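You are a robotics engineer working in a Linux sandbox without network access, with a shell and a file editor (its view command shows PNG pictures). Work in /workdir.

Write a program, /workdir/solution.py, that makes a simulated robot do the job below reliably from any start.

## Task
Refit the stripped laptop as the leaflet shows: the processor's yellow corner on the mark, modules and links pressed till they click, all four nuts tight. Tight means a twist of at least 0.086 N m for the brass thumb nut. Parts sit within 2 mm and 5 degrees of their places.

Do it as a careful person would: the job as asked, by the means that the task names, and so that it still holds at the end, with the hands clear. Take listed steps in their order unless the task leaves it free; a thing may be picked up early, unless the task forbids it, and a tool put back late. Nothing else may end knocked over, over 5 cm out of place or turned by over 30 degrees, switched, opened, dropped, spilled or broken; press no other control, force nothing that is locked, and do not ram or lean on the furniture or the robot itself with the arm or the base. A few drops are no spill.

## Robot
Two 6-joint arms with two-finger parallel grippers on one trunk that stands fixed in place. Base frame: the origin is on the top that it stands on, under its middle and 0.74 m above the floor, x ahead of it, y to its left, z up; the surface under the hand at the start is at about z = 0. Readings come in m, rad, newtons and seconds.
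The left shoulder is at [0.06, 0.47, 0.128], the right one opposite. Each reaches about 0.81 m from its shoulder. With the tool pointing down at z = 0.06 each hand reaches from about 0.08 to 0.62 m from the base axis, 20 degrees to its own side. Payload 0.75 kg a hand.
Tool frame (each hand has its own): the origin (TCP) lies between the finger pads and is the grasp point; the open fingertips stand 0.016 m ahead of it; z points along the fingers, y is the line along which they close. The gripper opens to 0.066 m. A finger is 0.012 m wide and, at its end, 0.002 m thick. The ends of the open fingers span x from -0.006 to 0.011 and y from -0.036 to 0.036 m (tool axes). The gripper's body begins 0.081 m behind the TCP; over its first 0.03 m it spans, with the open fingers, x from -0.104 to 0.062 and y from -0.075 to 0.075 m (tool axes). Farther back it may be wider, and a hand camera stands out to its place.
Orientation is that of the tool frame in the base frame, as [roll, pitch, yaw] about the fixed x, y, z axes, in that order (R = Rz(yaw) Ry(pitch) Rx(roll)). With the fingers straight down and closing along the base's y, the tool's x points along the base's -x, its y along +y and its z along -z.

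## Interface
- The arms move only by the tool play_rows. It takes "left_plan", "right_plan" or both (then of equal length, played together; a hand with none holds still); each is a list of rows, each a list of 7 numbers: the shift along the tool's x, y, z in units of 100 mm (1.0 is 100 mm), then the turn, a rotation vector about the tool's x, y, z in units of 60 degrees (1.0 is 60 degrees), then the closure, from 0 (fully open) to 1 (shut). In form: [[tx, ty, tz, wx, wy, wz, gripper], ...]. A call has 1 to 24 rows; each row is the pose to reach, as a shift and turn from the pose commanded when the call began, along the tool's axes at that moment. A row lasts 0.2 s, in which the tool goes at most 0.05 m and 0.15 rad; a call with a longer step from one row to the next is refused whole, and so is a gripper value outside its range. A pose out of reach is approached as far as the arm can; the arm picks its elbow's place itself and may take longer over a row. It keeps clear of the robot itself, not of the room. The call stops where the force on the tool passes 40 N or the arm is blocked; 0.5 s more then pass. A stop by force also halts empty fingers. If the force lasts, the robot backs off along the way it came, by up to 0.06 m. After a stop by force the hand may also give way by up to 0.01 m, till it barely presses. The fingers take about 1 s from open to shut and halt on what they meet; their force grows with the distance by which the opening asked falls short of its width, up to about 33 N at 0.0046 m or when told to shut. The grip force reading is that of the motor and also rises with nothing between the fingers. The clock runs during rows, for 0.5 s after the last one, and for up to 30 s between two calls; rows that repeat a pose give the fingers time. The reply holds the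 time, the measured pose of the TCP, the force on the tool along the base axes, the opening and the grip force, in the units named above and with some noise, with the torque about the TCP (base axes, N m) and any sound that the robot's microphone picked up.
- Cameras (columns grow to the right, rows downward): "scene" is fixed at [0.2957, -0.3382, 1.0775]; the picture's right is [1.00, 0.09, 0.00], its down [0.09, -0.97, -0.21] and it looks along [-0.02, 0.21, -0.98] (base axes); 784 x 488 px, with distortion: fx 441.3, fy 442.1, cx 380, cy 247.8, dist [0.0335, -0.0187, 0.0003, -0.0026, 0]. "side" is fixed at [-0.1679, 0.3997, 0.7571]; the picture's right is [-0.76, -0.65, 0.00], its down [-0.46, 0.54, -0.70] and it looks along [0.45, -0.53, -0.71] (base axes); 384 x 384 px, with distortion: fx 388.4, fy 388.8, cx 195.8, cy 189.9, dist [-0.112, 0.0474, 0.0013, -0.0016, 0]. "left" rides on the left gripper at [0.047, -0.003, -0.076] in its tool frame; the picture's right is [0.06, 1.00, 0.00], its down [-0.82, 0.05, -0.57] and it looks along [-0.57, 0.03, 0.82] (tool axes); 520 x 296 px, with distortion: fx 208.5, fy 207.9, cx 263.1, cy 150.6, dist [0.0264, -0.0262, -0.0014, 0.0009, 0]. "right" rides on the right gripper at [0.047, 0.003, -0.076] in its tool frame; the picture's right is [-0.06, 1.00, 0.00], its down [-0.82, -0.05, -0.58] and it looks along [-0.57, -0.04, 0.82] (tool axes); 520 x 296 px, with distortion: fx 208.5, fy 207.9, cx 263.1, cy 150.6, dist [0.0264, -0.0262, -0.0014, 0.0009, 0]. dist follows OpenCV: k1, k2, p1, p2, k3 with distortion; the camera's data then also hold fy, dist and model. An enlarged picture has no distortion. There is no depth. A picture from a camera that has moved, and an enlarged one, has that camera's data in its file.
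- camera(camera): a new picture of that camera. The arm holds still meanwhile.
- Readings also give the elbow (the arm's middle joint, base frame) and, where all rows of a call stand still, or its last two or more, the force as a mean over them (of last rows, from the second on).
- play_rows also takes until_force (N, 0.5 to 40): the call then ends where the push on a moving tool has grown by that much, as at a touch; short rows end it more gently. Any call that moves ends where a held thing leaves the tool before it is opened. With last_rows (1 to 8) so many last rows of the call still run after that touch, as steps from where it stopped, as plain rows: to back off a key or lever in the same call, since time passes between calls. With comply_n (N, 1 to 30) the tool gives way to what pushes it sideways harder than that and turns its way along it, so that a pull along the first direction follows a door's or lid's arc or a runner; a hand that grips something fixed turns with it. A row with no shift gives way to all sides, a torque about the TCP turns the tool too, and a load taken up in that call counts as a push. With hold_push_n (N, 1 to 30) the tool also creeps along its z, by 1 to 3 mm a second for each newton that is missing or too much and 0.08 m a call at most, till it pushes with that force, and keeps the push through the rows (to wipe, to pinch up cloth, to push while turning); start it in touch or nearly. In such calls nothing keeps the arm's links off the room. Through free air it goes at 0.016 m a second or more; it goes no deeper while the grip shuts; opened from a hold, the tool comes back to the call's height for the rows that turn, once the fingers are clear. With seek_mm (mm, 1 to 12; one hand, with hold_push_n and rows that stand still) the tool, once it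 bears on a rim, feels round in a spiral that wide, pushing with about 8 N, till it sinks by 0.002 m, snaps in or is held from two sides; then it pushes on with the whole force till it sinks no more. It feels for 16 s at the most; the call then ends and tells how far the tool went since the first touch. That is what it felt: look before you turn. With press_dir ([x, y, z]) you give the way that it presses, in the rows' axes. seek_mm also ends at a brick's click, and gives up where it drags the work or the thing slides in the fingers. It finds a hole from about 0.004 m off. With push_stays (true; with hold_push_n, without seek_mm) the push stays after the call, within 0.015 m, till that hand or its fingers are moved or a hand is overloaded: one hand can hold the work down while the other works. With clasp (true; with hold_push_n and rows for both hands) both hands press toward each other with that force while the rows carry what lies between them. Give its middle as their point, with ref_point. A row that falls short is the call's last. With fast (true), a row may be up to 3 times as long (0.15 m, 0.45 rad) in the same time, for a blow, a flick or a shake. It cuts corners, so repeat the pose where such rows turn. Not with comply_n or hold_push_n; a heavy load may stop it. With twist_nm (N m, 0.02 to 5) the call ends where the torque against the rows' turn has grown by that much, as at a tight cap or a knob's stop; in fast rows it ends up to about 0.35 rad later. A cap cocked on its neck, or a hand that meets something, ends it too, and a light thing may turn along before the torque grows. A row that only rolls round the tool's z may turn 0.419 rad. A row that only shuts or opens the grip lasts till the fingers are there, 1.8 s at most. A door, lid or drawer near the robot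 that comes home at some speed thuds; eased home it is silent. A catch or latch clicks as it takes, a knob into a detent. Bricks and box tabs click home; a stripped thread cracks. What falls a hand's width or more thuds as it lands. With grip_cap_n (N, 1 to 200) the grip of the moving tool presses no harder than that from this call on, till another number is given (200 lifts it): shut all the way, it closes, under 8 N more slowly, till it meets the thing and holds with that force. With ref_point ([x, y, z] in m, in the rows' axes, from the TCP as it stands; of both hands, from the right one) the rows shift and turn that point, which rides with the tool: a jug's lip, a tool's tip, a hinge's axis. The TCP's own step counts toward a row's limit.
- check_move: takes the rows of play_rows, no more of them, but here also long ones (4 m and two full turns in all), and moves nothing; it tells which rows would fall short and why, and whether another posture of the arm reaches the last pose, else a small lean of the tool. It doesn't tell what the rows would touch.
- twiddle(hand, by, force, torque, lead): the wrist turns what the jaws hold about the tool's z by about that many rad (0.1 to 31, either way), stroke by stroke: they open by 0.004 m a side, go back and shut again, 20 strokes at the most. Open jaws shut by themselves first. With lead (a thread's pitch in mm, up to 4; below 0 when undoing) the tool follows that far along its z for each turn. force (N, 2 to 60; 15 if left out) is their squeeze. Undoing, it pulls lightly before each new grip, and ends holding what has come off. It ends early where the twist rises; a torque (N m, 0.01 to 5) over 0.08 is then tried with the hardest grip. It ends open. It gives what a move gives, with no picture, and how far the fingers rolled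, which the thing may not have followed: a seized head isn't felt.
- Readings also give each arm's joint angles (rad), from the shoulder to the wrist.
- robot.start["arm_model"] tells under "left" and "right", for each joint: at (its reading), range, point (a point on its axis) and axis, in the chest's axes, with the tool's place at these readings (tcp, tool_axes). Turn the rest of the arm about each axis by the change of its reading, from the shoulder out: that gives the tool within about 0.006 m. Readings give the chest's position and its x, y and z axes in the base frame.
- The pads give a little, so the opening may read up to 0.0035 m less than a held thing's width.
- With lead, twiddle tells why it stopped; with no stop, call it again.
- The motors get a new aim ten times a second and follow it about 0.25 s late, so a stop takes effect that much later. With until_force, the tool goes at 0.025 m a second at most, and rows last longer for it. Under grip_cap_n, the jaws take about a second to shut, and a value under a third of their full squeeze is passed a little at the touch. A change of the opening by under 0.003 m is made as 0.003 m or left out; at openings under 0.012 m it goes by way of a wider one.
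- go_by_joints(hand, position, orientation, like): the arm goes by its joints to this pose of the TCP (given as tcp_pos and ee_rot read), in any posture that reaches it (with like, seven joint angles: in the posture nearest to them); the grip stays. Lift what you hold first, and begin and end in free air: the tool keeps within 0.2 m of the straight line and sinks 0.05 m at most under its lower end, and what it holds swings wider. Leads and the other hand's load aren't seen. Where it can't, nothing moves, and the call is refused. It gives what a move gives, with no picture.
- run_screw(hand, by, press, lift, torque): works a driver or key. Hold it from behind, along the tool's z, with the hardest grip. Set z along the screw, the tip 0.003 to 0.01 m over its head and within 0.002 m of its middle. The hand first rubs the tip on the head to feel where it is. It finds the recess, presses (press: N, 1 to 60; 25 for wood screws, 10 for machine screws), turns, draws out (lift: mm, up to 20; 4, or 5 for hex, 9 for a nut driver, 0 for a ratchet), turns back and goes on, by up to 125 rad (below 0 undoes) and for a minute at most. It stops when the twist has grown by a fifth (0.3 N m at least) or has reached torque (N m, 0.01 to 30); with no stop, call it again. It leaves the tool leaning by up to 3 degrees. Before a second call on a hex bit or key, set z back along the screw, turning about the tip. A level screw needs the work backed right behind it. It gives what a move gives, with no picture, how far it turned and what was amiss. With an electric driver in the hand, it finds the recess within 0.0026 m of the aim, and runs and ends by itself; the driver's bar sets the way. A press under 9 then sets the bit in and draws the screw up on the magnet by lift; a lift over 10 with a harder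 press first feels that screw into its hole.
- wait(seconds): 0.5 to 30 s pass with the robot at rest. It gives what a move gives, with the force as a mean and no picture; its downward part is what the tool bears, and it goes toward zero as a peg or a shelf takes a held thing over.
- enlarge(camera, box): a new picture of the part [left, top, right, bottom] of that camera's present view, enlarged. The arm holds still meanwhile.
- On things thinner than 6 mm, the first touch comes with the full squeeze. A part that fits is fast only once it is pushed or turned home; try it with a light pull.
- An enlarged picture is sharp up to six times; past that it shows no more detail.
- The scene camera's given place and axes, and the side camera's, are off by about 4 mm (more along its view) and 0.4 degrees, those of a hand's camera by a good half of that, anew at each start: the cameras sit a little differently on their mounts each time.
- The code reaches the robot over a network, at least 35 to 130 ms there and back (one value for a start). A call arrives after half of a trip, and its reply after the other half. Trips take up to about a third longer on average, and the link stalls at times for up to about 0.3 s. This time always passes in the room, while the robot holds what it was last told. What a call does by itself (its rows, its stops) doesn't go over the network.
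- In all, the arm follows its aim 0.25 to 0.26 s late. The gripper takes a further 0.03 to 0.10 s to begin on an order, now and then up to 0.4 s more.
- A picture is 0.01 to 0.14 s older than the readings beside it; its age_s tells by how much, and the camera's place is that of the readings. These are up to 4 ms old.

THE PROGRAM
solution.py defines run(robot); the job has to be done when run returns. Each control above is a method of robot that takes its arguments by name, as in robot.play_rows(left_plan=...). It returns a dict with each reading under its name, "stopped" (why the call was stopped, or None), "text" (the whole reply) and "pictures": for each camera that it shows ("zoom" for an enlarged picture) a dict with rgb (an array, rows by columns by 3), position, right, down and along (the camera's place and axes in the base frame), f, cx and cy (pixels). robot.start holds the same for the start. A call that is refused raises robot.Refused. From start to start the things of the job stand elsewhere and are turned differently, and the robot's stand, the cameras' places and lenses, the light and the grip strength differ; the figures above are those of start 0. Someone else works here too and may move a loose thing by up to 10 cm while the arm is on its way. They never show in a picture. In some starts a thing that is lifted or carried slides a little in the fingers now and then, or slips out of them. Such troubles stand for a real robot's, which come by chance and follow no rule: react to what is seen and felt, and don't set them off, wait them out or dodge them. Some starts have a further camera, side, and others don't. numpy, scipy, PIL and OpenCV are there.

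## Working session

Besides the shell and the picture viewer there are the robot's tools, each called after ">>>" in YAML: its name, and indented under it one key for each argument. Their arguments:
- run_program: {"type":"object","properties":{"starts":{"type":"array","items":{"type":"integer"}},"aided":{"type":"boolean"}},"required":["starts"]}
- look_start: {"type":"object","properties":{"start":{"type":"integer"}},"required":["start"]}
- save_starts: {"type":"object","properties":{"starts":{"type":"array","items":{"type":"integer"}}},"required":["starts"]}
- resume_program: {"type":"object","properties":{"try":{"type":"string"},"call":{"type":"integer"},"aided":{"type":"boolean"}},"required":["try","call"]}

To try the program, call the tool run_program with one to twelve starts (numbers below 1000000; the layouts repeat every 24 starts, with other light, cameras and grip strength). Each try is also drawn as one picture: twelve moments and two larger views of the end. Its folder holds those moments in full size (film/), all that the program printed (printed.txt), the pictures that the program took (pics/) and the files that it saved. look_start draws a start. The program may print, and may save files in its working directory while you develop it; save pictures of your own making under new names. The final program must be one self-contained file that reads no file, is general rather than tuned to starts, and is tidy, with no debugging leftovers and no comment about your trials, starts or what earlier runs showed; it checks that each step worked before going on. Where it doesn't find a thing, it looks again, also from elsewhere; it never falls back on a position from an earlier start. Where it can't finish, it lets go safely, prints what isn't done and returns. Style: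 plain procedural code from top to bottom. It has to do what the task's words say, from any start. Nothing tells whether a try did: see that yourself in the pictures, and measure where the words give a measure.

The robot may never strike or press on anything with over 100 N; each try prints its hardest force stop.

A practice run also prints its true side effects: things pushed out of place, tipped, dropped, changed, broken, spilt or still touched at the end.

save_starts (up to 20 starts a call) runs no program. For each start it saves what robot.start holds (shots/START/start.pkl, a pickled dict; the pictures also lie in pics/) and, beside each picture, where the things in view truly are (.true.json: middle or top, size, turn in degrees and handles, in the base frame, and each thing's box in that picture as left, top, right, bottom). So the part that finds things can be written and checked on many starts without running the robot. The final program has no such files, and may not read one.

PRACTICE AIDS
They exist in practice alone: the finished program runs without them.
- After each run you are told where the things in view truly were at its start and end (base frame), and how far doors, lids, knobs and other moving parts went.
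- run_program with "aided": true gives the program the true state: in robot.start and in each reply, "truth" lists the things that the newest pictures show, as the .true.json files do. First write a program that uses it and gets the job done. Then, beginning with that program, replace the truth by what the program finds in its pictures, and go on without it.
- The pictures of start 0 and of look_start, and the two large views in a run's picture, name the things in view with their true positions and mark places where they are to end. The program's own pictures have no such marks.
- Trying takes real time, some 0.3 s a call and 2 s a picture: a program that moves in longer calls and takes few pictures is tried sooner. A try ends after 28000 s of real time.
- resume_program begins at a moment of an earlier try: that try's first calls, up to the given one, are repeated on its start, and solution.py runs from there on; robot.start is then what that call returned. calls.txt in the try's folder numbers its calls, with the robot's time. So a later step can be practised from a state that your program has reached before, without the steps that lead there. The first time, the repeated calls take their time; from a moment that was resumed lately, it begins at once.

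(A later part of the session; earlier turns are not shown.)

```bash
cd /workdir; cat dev/dbg.py; cat /tmp/extra.py; cat dbg.sh mk.sh; ls dev; ls runs | tail -20
```

```text
# ================= development wrapper (never in the final file)
import time, pickle, os, traceback
from PIL import Image
np.set_printoptions(precision=1, suppress=True, linewidth=200)
_LOG = open("log.txt", "w"); _S = {"keys": set(), "n": 0, "t": 0.0, "truth": None, "depth": 0, "pic": 0, "cell": None}
_NAME = {'blue marked speaker':'blue speaker','red marked speaker':'red speaker','blower fan':'fan','purple port board':'port board','copper heat sink':'heat sink','solid state drive':'drive','flat battery':'battery','brass thumb nut':'nut'}
def log(*a):
    print(f"{_S['n']:4d} {_S['t']:6.0f}", " " * _S["depth"], *a, file=_LOG, flush=True)
def _p(T):
    L = inverse(_S["cell"]["laptop"]) @ T if _S["cell"] and "laptop" in _S["cell"] else T
    return f"[{L[0,3]/MM:.1f} {L[1,3]/MM:.1f} {L[2,3]/MM:.1f} h{heading(L)/DEG:.1f} t{tilt_of(L)/DEG:.1f}]"
def _g(g):
    return f"{g[:3]/MM}{g[3:]/DEG}"
class _Proxy:
    def __init__(s, r): s.r = r; s.start = r.start; s.Refused = r.Refused; _S["keys"] |= set(r.start)
    def __getattr__(s, name):
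        def call(**k):
            _S["n"] += 1
            rep = getattr(s.r, name)(**k)
            _S["t"] = rep.get("time", _S["t"]); _S["truth"] = rep.get("truth", _S["truth"]); _S["rep"] = rep
            odd = {key: v for key, v in rep.items() if key not in _S["keys"] and "mean" not in key and "joints allow" not in key and key not in ("truth", "stops so far", "every row is in reach")}
            if name == "twiddle": log("twiddle", k, rep["text"][:1500].replace("\n", " | "))
            elif rep.get("stopped") or (odd and name != "enlarge"): log("REPLY", name, rep.get("stopped"), str(odd)[:400])
            return rep
        return call
def _overlay(view, model, T, covers=()):
    im = view["rgb"].clip(0, 255).astype("u1").copy()
    m = edge_matches(view, model, T, covers, 3)
    if m is not None:
        off, w, _ = edge_terms(m, T, 0.8)
        for p, ww, w0 in zip(m["spot"], w, m["weight"]):
            cv2.circle(im, tuple(int(x) for x in p * 16), 10, (0, 255, 0) if ww > 0.4 * w0 else (255, 0, 255), -1, cv2.LINE_AA, 4)
    return im
def _save(tag, view, model=None, T=None, covers=(), **extra):
    _S["pic"] += 1; f = f"d{_S['pic']:03d}_{tag}"
    if SAVE:
        Image.fromarray(_overlay(view, model, T, covers) if model else view["rgb"].clip(0, 255).astype("u1")).save(f + ".jpg", quality=90)
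    if SAVE > 1:
        pickle.dump(dict(view={k: (v.clip(0, 255).astype("u1") if k == "rgb" else v) for k, v in view.items()}, T=T, **extra), open(f + ".pkl", "wb"))
    return f
def _wrap(name, after=None, before=None):
    if name not in globals(): return
    inner = globals()[name]
    def outer(*a, **k):
        pre = before(*a, **k) if before else None
        t0 = time.process_time(); _S["depth"] += 1; _S.setdefault("stack", []).append(name)
        try: r = inner(*a, **k)
        finally: _S["depth"] -= 1; _S["stack"].pop()
        if after:
            try: after(r, pre, time.process_time() - t0, *a, **k)
            except Exception: log("dbg error", traceback.format_exc()[-300:])
        return r
    globals()[name] = outer
def _kind(model):
    return next((n for n, k in _S["cell"]["kinds"].items() if k["model"] is model), "other").replace(" ", "")
def _truth(name, T):
    best = None
    for t in (_S["truth"] or {}).get("things", []) if isinstance(_S["truth"], dict) else (_S["truth"] or []):
        if _NAME.get(t["name"], t["name"]) == name:
            d = np.array(t["centre"]) - T[:3, 3]
            if best is None or norm(d) < norm(best[0]): best = d, t
    return "" if best is None else f"truth {np.array(best[1]['centre'])/MM} z{best[1].get('foot_top_z')} yaw {best[1].get('yaw')} tilt {best[1].get('tilt')}"
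def _a_match(r, pre, dt, views, model, guess, doubt, search, covers=(), prior=None):
    if not {"recognise", "sightings", "find_laptop"} & set(_S["stack"]):
        log("match", _kind(model), _p(r[0]), f"s{r[1]:.2f}", "d", _g(gap(guess, r[0])), _save(_kind(model), views[-1], model, r[0], covers, guess=guess))
def _a_rec(r, pre, dt, views, kind, guess, search, covers=()):
    if "sightings" not in _S["stack"]:
        log("recognise", _kind(kind["model"]), _p(r[0]), f"s{r[1]:.2f}", "d", _g(gap(guess, r[0])), _save("r" + _kind(kind["model"]), views[-1], kind["model"], r[0], covers, guess=guess))
def _b_learn(arm, view, *a, **k): return true_tool(arm, view["q"]) @ TIP
def _a_learn(r, pre, dt, arm, view, model, place=None, covers=()):
    T = true_tool(arm, view["q"]) if place is None else place
    share = fit([view], model, T, [1e-6] * 6, 0, covers)[1]
    log("learn", arm["hand"], r, f"share {share:.2f}", "tip moved", _g(gap(pre, true_tool(arm, view["q"]) @ TIP)), _save("learn", view, model, T, covers, cov=[(_kind(m), t) for m, t in covers], nprisms=len(_S["cell"]["prisms"]), errors=arm["errors"], hand=arm["hand"]))
def _a_plan(r, pre, dt, cell, thing, seat):
    log("plan", thing["kind"]["name"], _p(thing["pose"]), r and f"{r['arm']['hand']} lean {r['lean']/DEG:.0f} cost {r['cost']:.1f} final {r['final']} open {r['opening']/MM:.0f} hold {r['hold'][:3,3]/MM} goal {_p(r['goal'])}", f"{dt:.0f}s")
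def _tip(arm, target):
    return f"off {(true_tool(arm) @ TIP - target @ TIP)[:3, 3] / MM} rot {gap(target, true_tool(arm))[3:] / DEG} F {arm['force']}"
def _a_survey(r, pre, dt, cell, view, *a):
    log("survey", f"{dt:.0f}s", _save("survey", view))
    for t in cell["loose"][pre:]: log("   ", _kind(t["kind"]["model"]), _p(t["pose"]))
def _b_fit(cell, name, number):
    log("=====", name, number); _S["cell"] = cell
    _dump(cell)
def _dump(cell):
    pickle.dump({k: v for k, v in cell.items() if k != "robot"}, open(f"cell{_S['n']}.pkl", "wb"))
def _load(robot, path):
    cell = pickle.load(open("/workdir/runs/" + path, "rb")); cell["robot"] = robot; _S["cell"] = cell
    _S["n"] = int(path.split("cell")[1][:-4]); fresh = all_kinds()
    for name, kind in cell["kinds"].items(): kind.update(fresh[name])
    return cell
def _a_fit(r, pre, dt, cell, name, number):
    t = cell["fitted"][-1] if r else None
    log("RESULT", name, number, r, t and _p(t["pose"]), t and _truth(name, t["pose"]))
def _b_park(cell, *a, **k): _S["cell"] = cell
_wrap("park", lambda r, p, dt, cell, arm, *a, **k: log("park", arm["hand"]), _b_park)
_wrap("match", _a_match); _wrap("recognise", _a_rec); _wrap("sightings"); _wrap("learn", _a_learn, _b_learn); _wrap("plan", _a_plan)
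_wrap("find_laptop", lambda r, p, dt, cell: log("laptop", cell["laptop"][:3, 3] / MM, heading(cell["laptop"]) / DEG, f"{dt:.0f}s"))
_wrap("survey", _a_survey, lambda cell, *a: len(cell["loose"])); _wrap("fit_part", _a_fit, _b_fit)
_wrap("calibrate", lambda r, p, dt, cell, arm: log("calibrated", r, arm["errors"] * 1000))
def _b_target(cell, arm, target, *a, **k): _S["target"] = target; return _S["n"]
_wrap("steer", lambda r, p, dt, cell, arm, target, *a, **k: log("steer", r, _S["n"] - p, _tip(arm, target)), _b_target)
_wrap("lower", lambda r, p, dt, cell, arm, target, *a, **k: log("lower", _S["n"] - p, _tip(arm, target)), _b_target)
_FINE = open("fine.txt", "w"); _PLAYS = []
def _a_play(r, pre, dt, cell, arm, aims, *a, **k):
    _PLAYS.append((_S["n"], _S["t"], arm["hand"], list(_S["stack"]), pre[0], pre[1], np.array(aims), arm["q"], arm["force"], r))
    if {"steer", "lower", "push"} & set(_S["stack"]):
        print(_S["n"], _S["stack"][-1], arm["hand"][0], len(aims), _tip(arm, _S["target"]), "dcmd", (aims[-1] - pre[0] - pre[1]) * 1000, "dq", (arm["q"] - pre[0]) * 1000, "lead", arm["lead"] * 1000, file=_FINE, flush=True)
_wrap("play", _a_play, lambda cell, arm, *a, **k: (arm["q"], arm["lead"]))
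_wrap("push", lambda r, p, dt, cell, arm, force, *a, **k: log("push", force, r, _tip(arm, _S["target"]), cell["heard"]))
_wrap("travel", lambda r, p, dt, cell, arm, tool: log("travel", r, _tip(arm, tool)))
_wrap("set_opening", lambda r, p, dt, cell, arm, o, *a, **k: log("opening", f"{o/MM:.1f} -> {arm['opening']/MM:.1f} grip {_S['rep'].get(arm['hand'] + '_finger_force')}"))
for _n in ("spot", "take", "put", "inspect", "tighten", "thread_on", "withstands_pull", "withstands_twist", "grip_anew", "put_back"):
    _wrap(_n, lambda r, p, dt, *a, _n=_n, **k: log(_n, "->", r))
def _st(cell, arm): return f"q6 {arm['q'][5]:.3f} twist {arm['twist']} tip {(inverse(cell['laptop']) @ true_tool(arm) @ TIP @ pose([2.4*MM,0,0]))[:3, 3] / MM} lead {arm['lead'] * 1000} F {arm['force']} {arm['opening']/MM:.1f}"
_wrap("stroke", lambda r, p, dt, cell, arm, seat, *a, **k: log("stroke", r and r[:90], _st(cell, arm), cell["heard"]))
_wrap("play", lambda r, p, dt, cell, arm, *t, **k: "withstands_twist" in _S["stack"] and log("twist", _st(cell, arm)))
_run = run
def run(robot):
    try: _run(_Proxy(robot))
    except BaseException:
        log(traceback.format_exc()); print("CRASH")
    finally: pickle.dump(_PLAYS, open("plays.pkl", "wb"))
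    log("END")
START = int(os.getcwd().split("start")[-1].split("/")[0]) if "start" in os.getcwd() else -1
SAVE = 2
_grip0 = grip
def grip(cell, arm, tool, width):
    if abs(width - 0.0299) < 1e-5 or abs(width - 0.0248) < 1e-5:
        opening = WIDEST * (1 - arm["closure"])
        if steer(cell, arm, raised(tool, 2.5 * MM), 1.5 * MM):
            lower(cell, arm, tool, 0)
        if norm(miss(arm, tool)[:2]) > 3 * MM or miss(arm, tool)[2] > 1.5 * MM:
            return False
        set_opening(cell, arm, 0)
        log("WIDTH", width / MM, arm["opening"] / MM, "dz", miss(arm, tool)[2] / MM)
        if -4 * MM < arm["opening"] - width < (8.5 if width > 0.029 else 6) * MM:
            _S["wide"] = arm["opening"] + 1.2 * MM
            return True
        set_opening(cell, arm, opening)
        return False
    _S["wide"] = None
    return _grip0(cell, arm, tool, width)
_take0 = take
def take(cell, thing, way):
    r = _take0(cell, thing, way)
    if r and _S.get("wide"): way["arm"]["width"] = _S["wide"]
    log("lifted F", way["arm"]["force"])
    return r
_RAMP = open("ramp.txt", "w")
def _yaw(cell, arm):
    cell["robot"].camera(camera=arm["hand"])
    return _truth("nut", true_tool(arm) @ TIP).split("yaw")[-1]
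def _ramp(cell, arm, step, count, done):
    q0, tw = arm["q"][5], []
    for k in range(count):
        play(cell, arm, [arm["q"] + arm["lead"] + [0, 0, 0, 0, 0, step]] * 3); tw.append(arm["twist"])
        print(_S["n"], f"dq {1000 * (arm['q'][5] - q0):.1f} lead {1000 * arm['lead'][5]:.1f} twist {arm['twist']} Fz {arm['force'][2]} open {arm['opening']/MM:.1f} grip {_S['rep'].get(arm['hand'] + '_finger_force')}", _yaw(cell, arm) if k % 4 == 0 else "", cell["heard"], file=_RAMP, flush=True)
        if done(tw, arm["q"][5] - q0): break
    print("end", _yaw(cell, arm), file=_RAMP, flush=True)
    return tw
def withstands_twist(cell, arm):
    nuts = sum(t["kind"]["name"] == "nut" for t in cell["fitted"]); cell["heard"] = []
    print("== nut", nuts, "q6", arm["q"][5], "twist", arm["twist"], _yaw(cell, arm), file=_RAMP)
    top = 0.45 if nuts == 2 else 0.2
    tw = _ramp(cell, arm, 0.012, 36, lambda tw, dq: np.mean(tw[-3:]) > top)
    if nuts == 1:
        print("-- back", file=_RAMP)
        _ramp(cell, arm, -0.012, 30, lambda tw, dq: dq < -0.2)
        print("-- again", file=_RAMP)
        tw = _ramp(cell, arm, 0.015, 36, lambda tw, dq: np.mean(tw[-3:]) > top)
    return np.mean(tw[-4:]) > 0.13
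#!/bin/bash
# usage: dbg.sh 'python lines appended'
cat /workdir/src/[a-y]_*.py /workdir/dev/dbg.py > /workdir/solution.py; echo "$1" >> /workdir/solution.py; python -m py_compile /workdir/solution.py
#!/bin/bash
cat "$@" > /workdir/solution.py
arm.py
ba.py
dbg.py
e1.py
e2.py
e3.py
e4.py
e5.py
e6.py
e7.py
e8.py
kin.py
lib.py
lib0.py
m.py
mont.py
ortho.py
par.py
plot.py
s.py
sceneT.pkl
t1.py
t10.py
t11.py
t12.py
t13.py
t14.py
t15.py
t16.py
t17.py
t18.py
t19.py
t2.py
t20.py
t20p.py
t21.py
t22.py
t23.py
t24.py
t3.py
t30.py
t31.py
t32.py
t33.py
t34.py
t35.py
t36.py
t37.py
t38.py
t39.py
t4.py
t40.py
t41.py
t42.py
t43.py
t5.py
t50.py
t51.py
t52.py
t53.py
t54.py
t55.py
t56.py
t57.py
t58.py
t59.py
t6.py
t7.py
t8.py
t9.py
val.json
val2.json
wrist.pkl
wrist2.pkl
x1.py
022_start3
022_start5
023_start12
023_start14
023_start22
023_start3
023_start5
023_start7
024_start0
024_start14
024_start2
024_start3
025_start0
025_start1
025_start2
025_start4
025_start5
025_start6
025_start8
025_start9
```

```bash
cd /workdir; python dev/s.py 25:2 25:9 2>&1 | head -60; ls runs/025_start2 | head -30; grep -n -v -E "opening|travel|learn|match" runs/025_start2/log.txt | tail -70 | cut -c1-220
```

```text
Traceback (most recent call last):
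  File "/workdir/dev/s.py", line 5, in <module>
    for d in sorted(glob.glob(f"/workdir/runs/{int(r):03d}_start*"), key=lambda d:int(d.split("start")[-1].split("_")[0])):
                                               ~~~^^^
ValueError: invalid literal for int() with base 10: '25:2'
calls.txt
cell101.pkl
cell149.pkl
cell202.pkl
cell244.pkl
cell284.pkl
cell323.pkl
cell417.pkl
cell57.pkl
cell652.pkl
d001_other.jpg
d001_other.pkl
d002_other.jpg
d002_other.pkl
d003_survey.jpg
d003_survey.pkl
d004_learn.jpg
d004_learn.pkl
d005_learn.jpg
d005_learn.pkl
d006_learn.jpg
d006_learn.pkl
d007_learn.jpg
d007_learn.pkl
d008_learn.jpg
d008_learn.pkl
d009_learn.jpg
d009_learn.pkl
d010_learn.jpg
d010_learn.pkl
422: 657    879    recognise nut [-252.3 -125.9 5.2 h80.4 t0.0] s0.08 d [ 2.6  2.9 -4.1][ 0.   0.  -4.6] d104_rnut
423: 657    879    recognise topplednut [-254.7 -128.5 6.6 h87.1 t20.3] s0.58 d [-0.2  5.1 -2.8][19.9  4.   2.1] d105_rtopplednut
424: 657    879   spot -> True
425: 658    879   plan nut [-252.6 -128.3 3.7 h88.0 t0.0] left lean 28 cost 0.4 final False open 31 hold [ 6.   0.  18.9] goal [4.6 -74.6 21.7 h-45.0 t60.0] 0s
429: 668    890    steer True 7 off [ 0.   0.3 -0.4] rot [ 0.1 -0.1 -0.1] F [ 0.5 -0.9  2.1]
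430: 669    891    lower 1 off [-0.   0.4 -0.2] rot [ 0.1  0.  -0.1] F [0.1 0.2 0.3]
432: 671    895   take -> True
433: 671    895   lifted F [-0.5  0.1 -2.4]
438: 680    906    steer True 5 off [ 0.6  0.5 -0.2] rot [-0.2 -0.   0. ] F [ 0.1 -0.3  1.8]
439: 682    908    lower 2 off [0.7 0.1 2. ] rot [-0.2 -0.2  0.3] F [-0.5  2.   5.7]
440: 682    908   put -> True
442: 686    912    REPLY check_move None {'right hand would fall short': 'row 5, 6, 7, 8, 9, 10 (row 5: the arm would meet the other arm; short by 0.063 m and 0.017 rad; no clear posture reaches the last pose from here; 
443: 686    912   plan nut [4.5 -73.9 23.8 h-45.4 t0.0] right lean 0 cost 0.4 final True open 31 hold [-1.2  2.1 19. ] goal [-33.0 46.0 36.6 h160.0 t0.0] 2s
444: 688    921     park left
447: 692    927    recognise nut [2.4 -72.8 17.3 h-45.2 t0.0] s0.71 d [-2.2 -0.6 -6.5][-0.  -0.   0.2] d110_rnut
448: 692    927    recognise topplednut [2.1 -76.4 21.6 h57.5 t11.8] s0.27 d [ 0.1 -3.4 -2.2][ -7.3 -11.4 102.5] d111_rtopplednut
449: 692    927   spot -> True
450: 693    927   plan nut [2.4 -72.9 17.5 h89.5 t0.0] right lean 0 cost 0.3 final True open 31 hold [ 2.3 -0.6 19. ] goal [-33.0 46.0 36.6 h-60.0 t0.0] 1s
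454: 703    939    steer True 7 off [-0.1  0.4 -0.1] rot [-0.2  0.  -0. ] F [ 0.3 -0.3  1.5]
455: 704    940    lower 1 off [-0.6 -0.6  0.2] rot [-0.2  0.  -0.2] F [0.1 0.5 2.2]
457: 706    943   take -> True
458: 706    943   lifted F [ 0.5  0.2 -3.6]
462: 716    958     steer True 5 off [0.5 0.3 0. ] rot [ 0.2 -0.1 -0.1] F [1.1 0.8 1.1]
463: 721    962     lower 5 off [ 0.3  1.  -6.8] rot [ 0.2  0.5 -0.1] F [0.6 1.1 6.5]
464: 721    962    put -> True
465: 723    972    stroke None q6 2.731 twist 0.05 tip [-34.4  46.   31. ] lead [-6.  -5.2  4.7  4.3 -1.3 10.7] F [0.5 2.6 9.6] 13.9 []
466: 724    973     push -2.5 None off [ 2.1  0.8 -7. ] rot [  0.5   0.6 -45.3] F [1.7 4.6 8.4] []
467: 725    974     push -2.5 None off [ 2.   0.7 -7. ] rot [  0.4   0.7 -45.2] F [1.7 4.6 6.7] []
468: 726    975     push -2.5 None off [ 1.8 -0.1 -6.9] rot [  0.4   0.5 -45.2] F [-2.7 -4.   0.4] []
469: 727    976     push -2.5 None off [ 2.1  0.9 -6.4] rot [  0.4   0.7 -45.2] F [-1.4 -1.7 -1.6] []
470: 728    977     push -2.5 None off [ 1.9  1.  -6.2] rot [  0.6   0.7 -45.2] F [ 1.8  2.4 -1.4] []
471: 729    978     push -2.5 None off [ 1.9  1.1 -5.9] rot [  0.6   0.7 -45.2] F [-1.7 -2.9 -2.7] []
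472: 730    979     push -2.5 None off [ 2.1  1.1 -4.3] rot [  0.7   0.7 -45.2] F [ 0.  -2.5 -2.8] []
473: 731    980     push -2.5 None off [ 2.2  1.3 -3.9] rot [  0.9   0.7 -45.2] F [-1.5 -3.3 -4.9] []
474: 732    981     push -2.5 None off [ 2.   1.1 -3.3] rot [  0.9   0.7 -45.2] F [-2.1 -3.7 -6. ] []
475: 733    982     push -2.5 None off [4.4 4.4 6.3] rot [  0.9   2.3 -45.1] F [ 1.3  1.9 -0.9] []
476: 733    982    withstands_pull -> False
480: 744   1000     steer True 6 off [ 0.4 -0.  -0.8] rot [-0. -0. -0.] F [0.8 1.3 1.1]
481: 749   1005     lower 5 off [ 0.6  1.  -6.8] rot [ 0.2  0.4 -0. ] F [1.1 1.5 5.4]
482: 749   1005    put -> True
483: 751   1014    stroke None q6 2.729 twist 0.05 tip [-34.2  45.9  31. ] lead [-3.1 -5.3  2.5  5.2 -3.   8.6] F [2.6 2.3 9.5] 13.2 []
484: 752   1015     push -2.5 None off [ 2.   0.7 -6.9] rot [  0.8   0.6 -45.5] F [-3.1 -3.1  5.6] []
485: 753   1016     push -2.5 None off [ 2.   0.7 -6.9] rot [  0.9   0.6 -45.4] F [-0.3  0.4  2. ] []
486: 754   1018     push -2.5 None off [ 2.   0.7 -6.9] rot [  1.    0.6 -45.4] F [-2.1 -2.6 -2. ] []
487: 755   1019     push -2.5 None off [ 2.   0.8 -6.6] rot [  1.    0.5 -45.3] F [-4.1 -4.9 -0.9] []
488: 756   1020     push -2.5 None off [ 2.   0.8 -5.9] rot [  1.    0.5 -45.3] F [ 0.  -1.4 -1.6] []
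489: 757   1021     push -2.5 None off [ 2.   0.8 -5.7] rot [  1.1   0.5 -45.2] F [ 0.6  0.3 -1.6] []
490: 758   1022     push -2.5 None off [ 2.   0.8 -5.5] rot [  1.1   0.5 -45.2] F [ 2.8  1.9 -1.7] []
491: 759   1023     push -2.5 None off [ 2.2  0.9 -5.4] rot [  1.2   0.6 -45.1] F [ 0.8  0.6 -3.3] []
492: 760   1024     push -2.5 None off [ 1.9  1.  -4.5] rot [  1.2   0.6 -45.1] F [-3.4 -6.6 -6. ] []
493: 761   1025     push -2.5 None off [ 1.8  1.3 -3.5] rot [  1.2   0.6 -45.1] F [-0.6 -1.7 -5.9] []
494: 762   1026     push -2.5 None off [ 2.   1.3 -2.7] rot [  1.4   0.7 -45. ] F [-4.8 -7.6 -7. ] []
495: 763   1027    withstands_pull -> True
496: 763   1027   thread_on -> True
498: 772   1045     steer True 5 off [-0.1  0.6  0.1] rot [ 0.1  0.1 -0. ] F [1.3 1.1 1.1]
499: 773   1046     lower 1 off [-0.4  0.3  0.8] rot [0.1 0.1 0. ] F [0.2 0.7 1.6]
503: 782   1055     steer True 5 off [ 0.7 -0.3 -0.5] rot [ 0.1 -0.2  0.1] F [-1.  -0.6  1.3]
504: 783   1056     lower 1 off [0.9 0.4 1.2] rot [0.1 0.1 0.1] F [-0.2  1.3 10.9]
508: 794   1067     steer True 7 off [ 0.3 -0.   0.7] rot [-0.  -0.   0.2] F [0.2 1.8 1.1]
509: 796   1069     lower 2 off [-0.9 -0.4 -1.1] rot [-0.  -0.1  0.1] F [1.6 1.8 1.6]
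512: 798   1072    grip_anew -> False
513: 798   1072   tighten -> False
519: 804   1078   inspect -> False
520: 807   1089   park right
521: 807   1089  RESULT nut 1 False None None
522: 807   1089  put_back -> None
523: 809   1091  park left
524: 809   1091  put_back -> None
525: 811   1093  park right
526: 811   1093  END
```

```bash
cd /workdir; sed -n 420,526p runs/025_start2/log.txt | grep -E "learn|match|opening|travel" | cut -c1-200; cat dev/t58.py; ls runs/025_start2 | grep -v -E "^d[0-9]|^cell"
```

```text
 655    878    travel None off [-0.3 -0.5 -0.7] rot [-0.  -0.1 -0.1] F [ 1.4 -1.3  1.2]
 656    879    opening 66.0 -> 66.0 grip 0.0
 659    883    travel None off [ 0.  -0.6  0.1] rot [-0.3  0.1  0.2] F [ 1.2 -1.6  1.3]
 660    883    match topplednut [-252.3 -128.4 3.8 h87.8 t0.0] s0.39 d [-0.  -0.3  0.1][-0.   0.  -0.2] d106_topplednut
 661    885    opening 31.0 -> 31.0 grip 0.1
 670    893    opening 0.0 -> 13.0 grip 25.7
 673    901    travel None off [0.6 0.7 0.5] rot [-0.4  0.4  0.1] F [ 0.7 -0.3  1.7]
 674    901    learn left True share 0.81 tip moved [ 0.6 -0.2  0. ][-0.   0.1 -0.1] d107_learn
 675    901    match topplednut [3.1 -75.2 37.9 h-44.8 t59.5] s0.40 d [ 0.2 -0.   0.4][0.  0.1 0.2] d108_topplednut
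 675    901    match topplednut [2.3 -74.4 38.6 h-45.0 t59.4] s0.59 d [0.2 0.  1.7][-0.3  0.1  0.3] d109_topplednut
 684    911   opening 27.0 -> 26.9 grip 0.1
 690    926    travel None off [-0.7  1.8  0.2] rot [-0.  -0.3  0.2] F [-2.5 -4.8 -0.8]
 691    927    opening 66.0 -> 66.0 grip 0.1
 694    931    travel None off [ 0.8 -0.3  1.7] rot [ 0.1 -0.  -0. ] F [1.2 0.9 1.2]
 695    931    match nut [2.5 -73.0 17.3 h89.3 t0.2] s0.65 d [-0.2 -0.1 -0.2][ 0.1  0.2 -0.2] d112_nut
 696    933    opening 31.0 -> 31.0 grip 0.1
 705    941    opening 0.0 -> 13.9 grip 25.9
 709    953     travel None off [-0.3 -0.1 -0.4] rot [-0.2  0.1  0.1] F [0.6 2.6 0.6]
 710    953     learn right True share 0.65 tip moved [-0.2 -0.1  0.1][-0.  0. -0.] d113_learn
 711    953     match nut [-31.3 45.4 51.6 h-43.2 t0.0] s0.57 d [-0.2  0.  -0.2][-0.2  0.  -0.1] d114_nut
 736    994     travel None off [-1.2  0.2 -1.9] rot [-0.6  0.  -0.2] F [ 1.   0.7 -0.3]
 737    994     learn right True share 0.65 tip moved [-0.1  0.1 -0. ][-0.  0. -0.] d115_learn
 738    994     match nut [-31.4 44.0 51.0 h-42.8 t0.9] s0.58 d [ 0.1 -0.   0. ][-0.2 -0.7 -0.1] d116_nut
 765   1030     opening 23.0 -> 23.0 grip 0.1
 774   1047     opening 0.0 -> 0.0 grip 20.2
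 775   1049     opening 23.0 -> 22.8 grip 0.0
 777   1050     learn right True share 0.62 tip moved [-0.3  0.1 -0. ][ 0. -0. -0.] d117_learn
 784   1058     opening 0.0 -> 0.0 grip 19.2
 785   1059     opening 23.0 -> 23.0 grip 0.1
 787   1060     learn right True share 0.60 tip moved [ 0.1  0.2 -0.2][ 0. -0. -0.] d118_learn
 797   1070     opening 0.0 -> 3.1 grip 26.0
 798   1072     opening 23.0 -> 21.4 grip 0.1
 800   1074   opening 23.0 -> 22.8 grip 0.0
 802   1078    opening 66.0 -> 65.8 grip 0.0
 803   1078    learn right True share 0.68 tip moved [ 0.  -0.1  0. ][ 0.  0. -0.] d119_learn
 804   1078    match nut [-31.0 46.1 30.4 h-0.1 t0.9] s-0.24 d [2.  0.1 0.6][-0.6 -0.7 -0.1] d120_nut
 804   1078    match nut [-31.0 46.1 30.4 h-0.1 t0.9] s-0.24 d [2.  0.1 0.6][-0.6 -0.7 -0.1] d121_nut
exec(open("/workdir/dev/lib.py").read())
r=sys.argv[1]; ims=[]
for n in sys.argv[4:]:
    d=ld(r,n); ims.append(d["view"]["rgb"])
mont(ims,int(sys.argv[2]),int(sys.argv[3]))
calls.txt
film
film.png
fine.txt
log.txt
pics
plays.pkl
printed.txt
ramp.txt
solution.py
```

```bash
cd /workdir; grep -n "=====" runs/025_start9/log.txt; awk '/===== nut 0/,0' runs/025_start9/log.txt | grep -v -E "push|opening|travel" | cut -c1-200 | head -150
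```

```text
69:  54    103  ===== blue speaker 0
98:  97    155  ===== red speaker 0
127: 141    206  ===== fan 0
156: 189    256  ===== fan 1
205: 272    330  ===== port board 0
233: 312    369  ===== processor 0
262: 351    407  ===== heat sink 0
290: 391    446  ===== nut 0
 391    446  ===== nut 0
 391    446   plan nut [210.2 172.0 11.7 h95.1 t13.8] None 0s
 392    446   plan nut [-198.0 -127.5 11.8 h91.2 t0.0] left lean 28 cost 0.5 final False open 31 hold [ 6.   0.  18.9] goal [4.6 -74.6 21.8 h-45.0 t60.0] 0s
 394    452     park right
 398    457    recognise nut [-193.2 -123.8 7.8 h92.6 t0.0] s0.05 d [ 3.7 -4.8 -4.1][0.  0.  1.4] d089_rnut
 398    457    recognise topplednut [-195.5 -126.8 7.5 h87.7 t19.1] s0.61 d [ 0.7 -2.5 -4.3][18.6  4.1 -3.5] d090_rtopplednut
 398    457   spot -> True
 399    457   plan nut [-195.5 -126.8 7.5 h87.7 t19.1] left lean 28 cost 0.4 final False open 31 hold [ 6.   0.  18.9] goal [4.6 -74.6 21.8 h-45.0 t60.0] 0s
 402    461    match topplednut [-194.3 -127.4 4.9 h88.9 t19.1] s0.41 d [-0.3 -1.9 -2.1][ 0.1 -0.   1.2] d091_topplednut
 412    470    steer False 9 off [-0.4 -0.   6.7] rot [0.2 0.  0.1] F [ 0.1  2.6 11.1]
 413    472   take -> False
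 413    472   lifted F [-0.4 -0.1 -2.2]
 414    472   plan nut [-194.3 -127.4 4.9 h88.9 t19.1] left lean 28 cost 0.3 final False open 26 hold [ 6.   0.  18.9] goal [4.6 -74.6 21.8 h-45.0 t60.0] 0s
 417    474    recognise nut [-193.4 -125.2 -0.6 h84.6 t0.0] s0.11 d [ 2.6 -2.6 -4.7][-18.5  -5.   -4.3] d092_rnut
 417    474    recognise topplednut [-190.6 -126.2 8.3 h89.0 t0.0] s0.55 d [ 0.9 -2.4  4.6][-18.6  -4.2   0.1] d093_rtopplednut
 417    474   spot -> True
 418    474   plan nut [-190.6 -126.2 8.3 h89.0 t0.0] left lean 28 cost 0.4 final False open 31 hold [ 6.   0.  18.9] goal [4.6 -74.6 21.8 h-45.0 t60.0] 0s
 421    479    match topplednut [-193.0 -126.3 4.4 h88.7 t0.1] s0.51 d [-0.1  2.4 -3.9][-0.1  0.  -0.3] d094_topplednut
 430    487    steer True 8 off [ 0.4 -0.4  1.2] rot [ 0.  -0.2  0.3] F [0.8 0.  1.8]
 431    488    lower 1 off [-0.3  0.4  0.7] rot [-0.1 -0.2  0.4] F [ 0.4 -0.6  1.3]
 433    491   take -> True
 433    491   lifted F [ 0.6  0.5 -3.2]
 436    497    learn left True share 0.77 tip moved [-0.1 -0.3  0. ][ 0.  0. -0.] d095_learn
 437    497    match topplednut [4.5 -73.4 38.8 h-45.0 t59.5] s0.23 d [-0.4 -0.   0.1][ 0.  -0.   0.1] d096_topplednut
 437    497    match topplednut [2.8 -71.5 40.5 h-45.8 t59.3] s0.63 d [-0.2  0.1  3.2][-1.6  0.3  0.2] d097_topplednut
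 444    503    steer True 7 off [-0.5  0.   0.4] rot [-0.   0.  -0.1] F [-0.4  1.4  1.7]
 447    506    lower 3 off [ 0.  -1.   1.5] rot [-0.3 -0.4  0.3] F [0.9 2.5 7.9]
 447    506   put -> True
 451    510    REPLY check_move None {'right hand would fall short': 'row 5, 6, 7, 8, 9, 10 (row 5: the arm would meet the other arm; short by 0.052 m and 0.0 rad; no clear posture reaches the last po
 451    510   plan nut [5.5 -74.6 23.2 h-45.3 t0.0] right lean 0 cost 0.2 final True open 31 hold [-1.2  2.1 19. ] goal [33.0 46.0 36.6 h0.0 t0.0] 1s
 453    518     park left
 457    523    recognise nut [3.4 -72.9 17.8 h-43.7 t0.0] s0.67 d [-2.7 -0.4 -5.4][-0.   0.   1.6] d098_rnut
 457    523    recognise topplednut [1.6 -75.3 21.0 h43.4 t0.0] s0.30 d [-2.3 -3.3 -2.2][-0.  -0.  88.8] d099_rtopplednut
 457    523   spot -> True
 458    523   plan nut [3.4 -72.9 17.8 h-43.7 t0.0] right lean 0 cost 0.0 final True open 31 hold [-1.2  2.1 19. ] goal [33.0 46.0 36.6 h0.0 t0.0] 1s
 460    527    match nut [3.4 -73.2 17.3 h-43.9 t0.2] s0.57 d [ 0.2 -0.2 -0.5][-0.2 -0.1 -0.1] d100_nut
 473    538    steer True 12 off [-1.2 -0.  -1. ] rot [ 0.1  0.2 -0.5] F [-1.1  0.3  2.1]
 474    539    lower 1 off [-0.5 -1.1 -1. ] rot [ 0.4  0.1 -0.1] F [-0.7 -1.7  0.7]
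 476    542   take -> True
 476    542   lifted F [ 0.3  1.2 -3.4]
 480    552     learn right True share 0.60 tip moved [-0.1  0.  -0.1][ 0. -0. -0.] d101_learn
 481    552     match nut [35.5 47.0 51.1 h-178.9 t0.5] s0.57 d [-0.   0.  -0.2][ 0.   0.1 -0.1] d102_nut
 491    560     steer True 10 off [ 0.7 -0.5 -0.3] rot [-0.   0.2 -0. ] F [1.1 0.9 2.2]
 493    562     lower 2 off [ 0.8  0.1 -1.1] rot [-0.   0.2 -0. ] F [ 0.  -0.5  6.2]
 493    562    put -> True
 495    571    stroke None q6 2.743 twist 0.06 tip [29.  47.5 37.2] lead [ 1.8 -7.1  9.9  3.6 -0.   1.3] F [4.4 5.2 8.2] 13.6 []
 503    580    withstands_pull -> False
 507    592     learn right True share 0.62 tip moved [-0.1 -0.1  0.1][ 0. -0. -0.] d103_learn
 508    592     match nut [34.8 45.8 53.5 h-178.9 t0.3] s0.58 d [-0.   0.1 -0.1][ 0.2 -0.1 -0.1] d104_nut
 518    600     steer True 10 off [-0.2  0.7  1.6] rot [0.1 0.1 0. ] F [-0.1  0.9  2. ]
 521    603     lower 3 off [-0.8  0.2 -1. ] rot [0.  0.1 0.1] F [-0.7 -1.6  5.6]
 521    603    put -> True
 523    612    stroke None q6 2.724 twist 0.05 tip [30.6 46.  30.8] lead [ -0.1 -18.2   6.5  -2.    1.7  11.9] F [2.9 5.5 5.6] 13.6 []
 531    620    withstands_pull -> False
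 535    632     learn right True share 0.62 tip moved [ 0.  -0.2 -0. ][ 0. -0. -0.] d105_learn
 536    632     match nut [35.3 45.0 53.5 h-179.3 t0.4] s0.58 d [-0.   0.  -0.1][ 0.1  0.  -0.1] d106_nut
 546    640     steer True 10 off [0.6 0.6 0.3] rot [0.1 0.  0.1] F [ 0.6 -0.4  1.6]
 548    642     lower 2 off [-0.2 -0.1 -1.2] rot [-0.1  0.  -0. ] F [ 0.3 -0.8  6. ]
 548    642    put -> True
 550    651    stroke None q6 2.726 twist -0.03 tip [30.8 48.4 37.2] lead [ 3.1 -9.7 11.9  1.4 -3.8  7.4] F [ 2.6  3.1 10.5] 13.6 []
 558    659    withstands_pull -> False
 562    672     learn right True share 0.61 tip moved [ 0.2  0.1 -0.1][-0. -0. -0.] d107_learn
 563    672     match nut [33.9 46.5 52.9 h-179.2 t0.3] s0.57 d [-0.  0. -0.][ 0.1  0.1 -0.1] d108_nut
 568    676     steer True 5 off [-0.3  0.6 -0.3] rot [ 0.1 -0.1 -0.1] F [0.2 0.6 1.3]
 574    681     lower 6 off [-0.   1.5 -7.9] rot [ 0.1  0.7 -0.2] F [-0.8  0.2 13.3]
 574    681    put -> True
 576    691    stroke None q6 2.721 twist 0.05 tip [29.9 46.3 30.2] lead [-1.7 -3.9 11.3  1.1 -9.6 11.4] F [-0.2 -0.2 12.4] 13.6 []
 587    702    withstands_pull -> False
 591    714     learn right True share 0.60 tip moved [-0.6  0.   0.1][-0. -0.  0.] d109_learn
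 592    714     match nut [36.5 42.3 53.2 h-179.6 t0.7] s0.54 d [-0.6  1.1  0.2][ 0.6 -0.  -0. ] d110_nut
 599    720     steer True 7 off [-0.2 -0.3  0.7] rot [ 0.   0.1 -0.3] F [0.  0.2 1.6]
 605    725     lower 6 off [ 0.4  1.9 -7.8] rot [0.1 0.5 0. ] F [1.2 0.9 7. ]
 605    725    put -> True
 607    734    stroke None q6 2.713 twist 0.05 tip [29.2 46.6 30.5] lead [-0.7 -5.8 12.6 -0.1 -3.1 11. ] F [ 1.5  1.9 10.5] 12.9 []
 620    747    withstands_pull -> False
 624    759     learn right True share 0.60 tip moved [-0.4  0.3  0.1][-0.  -0.   0.1] d111_learn
 625    759     match nut [34.2 45.2 50.6 h-179.9 t0.5] s0.59 d [-0.1  0.1 -0.1][ 0.2  0.2 -0.1] d112_nut
 629    764     steer True 4 off [-0.2 -0.5 -1.2] rot [ 0.2 -0.1 -0.3] F [0.8 1.7 1. ]
 632    766     lower 3 off [ 0.4 -0.2 -1.4] rot [0.2 0.1 0. ] F [-0.6  1.   9.6]
 632    766    put -> True
 634    776    stroke None q6 2.716 twist 0.04 tip [29.2 50.6 36.8] lead [ -0.4 -12.3  14.7   1.6  -7.1   9.6] F [ 0.6 -0.3 11. ] 12.9 []
 642    784    withstands_pull -> False
 646    795     learn right True share 0.63 tip moved [-0.1  0.  -0. ][ 0. -0.  0.] d113_learn
 647    795     match nut [34.1 43.7 53.3 h-180.0 t0.4] s0.60 d [-0.  0. -0.][ 0.1  0.  -0.1] d114_nut
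 652    800     steer True 5 off [ 0.1  0.  -0.8] rot [ 0.1 -0.2 -0. ] F [ 0.  -1.6 -0.1]
 654    802     lower 2 off [ 1.2 -0.6 -1.2] rot [-0.   0.2 -0. ] F [-0.4  0.2  6.4]
 654    802    put -> True
 656    812    stroke None q6 2.722 twist 0.04 tip [27.8 48.8 37. ] lead [ -2.  -12.5  13.1   4.   -3.7   5.2] F [2.1 3.7 9.7] 12.9 []
 664    820    withstands_pull -> False
 668    831     learn right True share 0.62 tip moved [-0.2 -0.1  0. ][ 0. -0.  0.] d115_learn
 669    831     match nut [35.6 44.3 53.2 h179.8 t0.3] s0.57 d [-0.  0. -0.][ 0.  -0.  -0.1] d116_nut
 674    836     steer True 5 off [ 0.5  0.2 -0.4] rot [-0.2  0.   0.1] F [-0.3  0.9  2.7]
 677    839     lower 3 off [ 0.8  0.7 -1.4] rot [0.1 0.3 0.1] F [-1.8 -0.8  7.9]
 677    839    put -> True
 679    848    stroke None q6 2.721 twist 0.02 tip [30.2 49.1 36.8] lead [-1.3 -6.3  8.8  2.6 -2.   3.4] F [3.1 2.6 9.8] 12.9 []
 687    856    withstands_pull -> False
 691    868     learn right True share 0.62 tip moved [-0.   0.  -0.1][0. 0. 0.] d117_learn
 692    868     match nut [33.7 45.8 51.7 h179.7 t0.3] s0.58 d [-0. -0.  0.][ 0.   0.1 -0.1] d118_nut
 703    878     steer True 11 off [-0.6  0.1 -1.6] rot [-0.1 -0.3  0.2] F [-1.1 -1.3  1.7]
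 709    883     lower 6 off [ 0.1  2.1 -7.8] rot [ 0.1  0.1 -0.1] F [ 0.7 -1.2 11.5]
 709    883    put -> True
 711    893    stroke None q6 2.716 twist 0.03 tip [28.6 46.6 30. ] lead [ 0.  -4.  10.1  1.  -8.1 12.6] F [-0.2  0.  13.9] 12.9 []
 724    906    withstands_pull -> True
 724    906   thread_on -> True
 733    923     steer True 5 off [0.5 0.3 1. ] rot [ 0.   0.2 -0.1] F [1.  0.7 2.1]
 735    924     lower 2 off [ 0.2 -0.1  0.2] rot [-0.1  0.1 -0. ] F [-0.8 -0.7  1.8]
 736    926    grip_anew -> True
 738    938    stroke None q6 2.728 twist 0.08 tip [32.7 46.  34.5] lead [ -3.5 -12.1   6.2   2.6   1.4  10.3] F [1.5 3.5 8.5] 12.9 []
 749    957     steer True 7 off [ 0.7 -0.6  0.2] rot [0.1 0.2 0.1] F [-0.2  1.3  1.7]
 750    958     lower 1 off [ 0.6 -0.5  0.7] rot [0.1 0.1 0.2] F [1.2 1.1 1.3]
 751    959    grip_anew -> True
 753    973    stroke None q6 2.736 twist 0.06 tip [32.5 46.4 35. ] lead [-2.9 -9.9  5.3  4.8 -1.6  4.4] F [1.1 1.3 9.6] 12.9 []
 764    991     steer True 7 off [0.2 0.  0.5] rot [0.1 0.2 0.1] F [0.9 0.2 2.4]
 765    992     lower 1 off [ 0.6  0.2 -0.2] rot [0.1 0.2 0.1] F [0.4 0.4 2.8]
 766    994    grip_anew -> True
 768   1006    stroke None q6 2.734 twist 0.02 tip [33.2 46.3 33.5] lead [ -4.2 -11.1   5.    3.1   0.4   6.2] F [3.1 4.1 8.4] 12.9 []
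 779   1025     steer True 7 off [0.4 0.5 0.2] rot [0.1 0.4 0. ] F [-0.1  0.1  2.3]
 780   1026     lower 1 off [-0.6 -0.5 -1.1] rot [-0.1 -0.3  0. ] F [-1.9 -1.6  1.3]
 781   1027    grip_anew -> True
 783   1040    stroke None q6 2.742 twist 0.03 tip [33.9 46.3 32.4] lead [ -2.9 -15.    2.9   3.9   1.3   3.1] F [0.4 1.5 5.4] 12.9 []
 793   1058     steer True 6 off [ 1.2 -0.5  0.7] rot [-0.1  0.3  0.2] F [-0.5  0.9  1.8]
 794   1059     lower 1 off [ 0.4 -0.4  0.1] rot [0.1 0.2 0.2] F [0.  0.8 2.2]
 795   1060    grip_anew -> True
 797   1074    stroke None q6 2.724 twist 0.05 tip [33.6 46.6 33.5] lead [ -1.1 -11.7   3.5   2.4  -2.   13.6] F [-1.2 -0.5  8. ] 12.9 []
 813   1096     steer True 12 off [ 0.6 -0.5  0.6] rot [ 0.   0.2 -0.1] F [0.7 0.  2. ]
 815   1098     lower 2 off [ 0.3  0.5 -0.7] rot [-0.   0.2 -0.1] F [ 1.1 -0.8  1.9]
 816   1100    grip_anew -> True
 818   1112    stroke None q6 2.731 twist 0.02 tip [32.5 46.2 32.9] lead [ -0.2 -11.    3.    1.2   1.7   8.1] F [-0.2  0.   9. ] 12.9 []
 829   1130     steer True 7 off [ 0.1 -0.4  0.8] rot [ 0.  -0.   0.1] F [-0.7  1.1  1.8]
 830   1131     lower 1 off [ 0.5 -0.   0.1] rot [0.  0.1 0.1] F [0.8 0.6 1. ]
 831   1132    grip_anew -> True
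 833   1146    stroke None q6 2.736 twist 0.07 tip [33.3 46.1 33.6] lead [ -4.1 -10.9   1.7   3.7   0.7   7.1] F [0.5 1.5 6.8] 12.9 []
 850   1169     steer True 13 off [ 0.9 -0.  -0.2] rot [-0. -0.  0.] F [-0.1 -0.4  2.1]
 851   1170     lower 1 off [1.2 0.5 0.7] rot [0.  0.1 0. ] F [0.1 1.5 1.9]
 852   1171    grip_anew -> True
 854   1184    stroke None q6 2.740 twist 0.07 tip [31.9 45.9 34.6] lead [ -3.8 -10.8   3.3   2.9   0.2   4.2] F [2.8 3.6 7. ] 12.9 []
 863   1201     steer True 5 off [1.1 0.6 1.4] rot [0.1 0.2 0. ] F [ 0.3 -0.3  2.2]
 865   1203     lower 2 off [ 1.  -0.3 -0. ] rot [0.  0.1 0.1] F [ 0.2 -0.8  2.3]
 866   1204    grip_anew -> True
 868   1217    stroke None q6 2.728 twist 0.06 tip [32.4 46.4 34.4] lead [ -4.6 -11.4   3.1   0.8  -3.3  11.1] F [0.  1.8 9.5] 12.9 []
 877   1234     steer True 5 off [ 0.  -0.1 -1.4] rot [ 0.3  0.1 -0.2] F [0.9 1.  0.8]
 878   1234     lower 1 off [ 0.2 -0.6  0.8] rot [ 0.  -0.   0.1] F [-2.  -2.2  1.1]
 879   1236    grip_anew -> True
 881   1250    stroke None q6 2.735 twist 0.01 tip [33.4 46.3 34.7] lead [ -4.2 -14.4   6.    2.8  -4.9   8.7] F [-0.7  0.9  8. ] 12.9 []
 892   1268     steer True 7 off [0.6 0.6 0.7] rot [ 0.   0.2 -0.1] F [0.7 0.3 2. ]
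 894   1270     lower 2 off [ 0.6 -0.  -0.5] rot [ 0.   0.2 -0.1] F [0.5 0.8 2.3]
 895   1271    grip_anew -> True
 897   1286    stroke None q6 2.736 twist 0.01 tip [32.4 45.5 33.9] lead [ -2.7 -10.    2.2   6.3   1.   -0.5] F [1.5 3.1 6. ] 12.9 []
 908   1304     steer True 7 off [ 0.6 -0.6  0.4] rot [-0.1 -0.   0.2] F [-0.4  0.   2.1]
 910   1306     lower 2 off [ 0.3 -0.8 -0.8] rot [-0.2 -0.1  0.2] F [-0.4 -1.1  1.7]
```

```bash
cd /workdir; python dev/t58.py 25:2 3 520 104 106 109 110 112 114 116 117 119; cp /tmp/a.jpg /tmp/b.jpg;  python dev/t58.py 25:9 3 520 89 91 97 98 100 102 104 108 118; grep -v -E "push|opening|travel|steer|lower" runs/025_start9/log.txt | tail -22 | cut -c1-200
```

```text
 879   1236    grip_anew -> True
 881   1250    stroke None q6 2.735 twist 0.01 tip [33.4 46.3 34.7] lead [ -4.2 -14.4   6.    2.8  -4.9   8.7] F [-0.7  0.9  8. ] 12.9 []
 895   1271    grip_anew -> True
 897   1286    stroke None q6 2.736 twist 0.01 tip [32.4 45.5 33.9] lead [ -2.7 -10.    2.2   6.3   1.   -0.5] F [1.5 3.1 6. ] 12.9 []
 911   1308    grip_anew -> True
 913   1319    stroke None q6 2.741 twist 0.05 tip [32.6 45.9 33.7] lead [ -2.8 -10.2   3.5   0.9  -1.3   5.4] F [-1.3 -0.4  4.8] 12.9 []
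 927   1341    grip_anew -> True
 929   1354    stroke None q6 2.737 twist 0.05 tip [32.2 46.4 34. ] lead [ -4.7 -13.1   6.4   3.6  -4.9   6. ] F [-0.5  0.   7.2] 12.9 []
 941   1374    grip_anew -> True
 943   1388    stroke None q6 2.737 twist 0.06 tip [33.  46.  34.2] lead [ -4.4 -11.1   3.5   4.7  -3.3   4.7] F [-1.2 -0.4  8.9] 12.9 []
 943   1388   tighten -> False
 948   1393    learn right True share 0.70 tip moved [ 0.3 -0.4  0.1][-0.  0. -0.] d119_learn
 949   1393    match nut [32.1 46.6 30.4 h-0.4 t0.4] s0.61 d [-0.9  0.6  0.6][-0.4 -0.1 -0.4] d120_nut
 949   1393    match nut [32.1 46.6 30.4 h-0.4 t0.4] s0.61 d [-0.9  0.6  0.6][-0.4 -0.1 -0.4] d121_nut
 949   1393   inspect -> True
 951   1399   park right
 951   1399  RESULT nut 0 False None None
 951   1399  put_back -> None
 953   1401  park left
 953   1401  put_back -> None
 955   1402  park right
 955   1402  END
```

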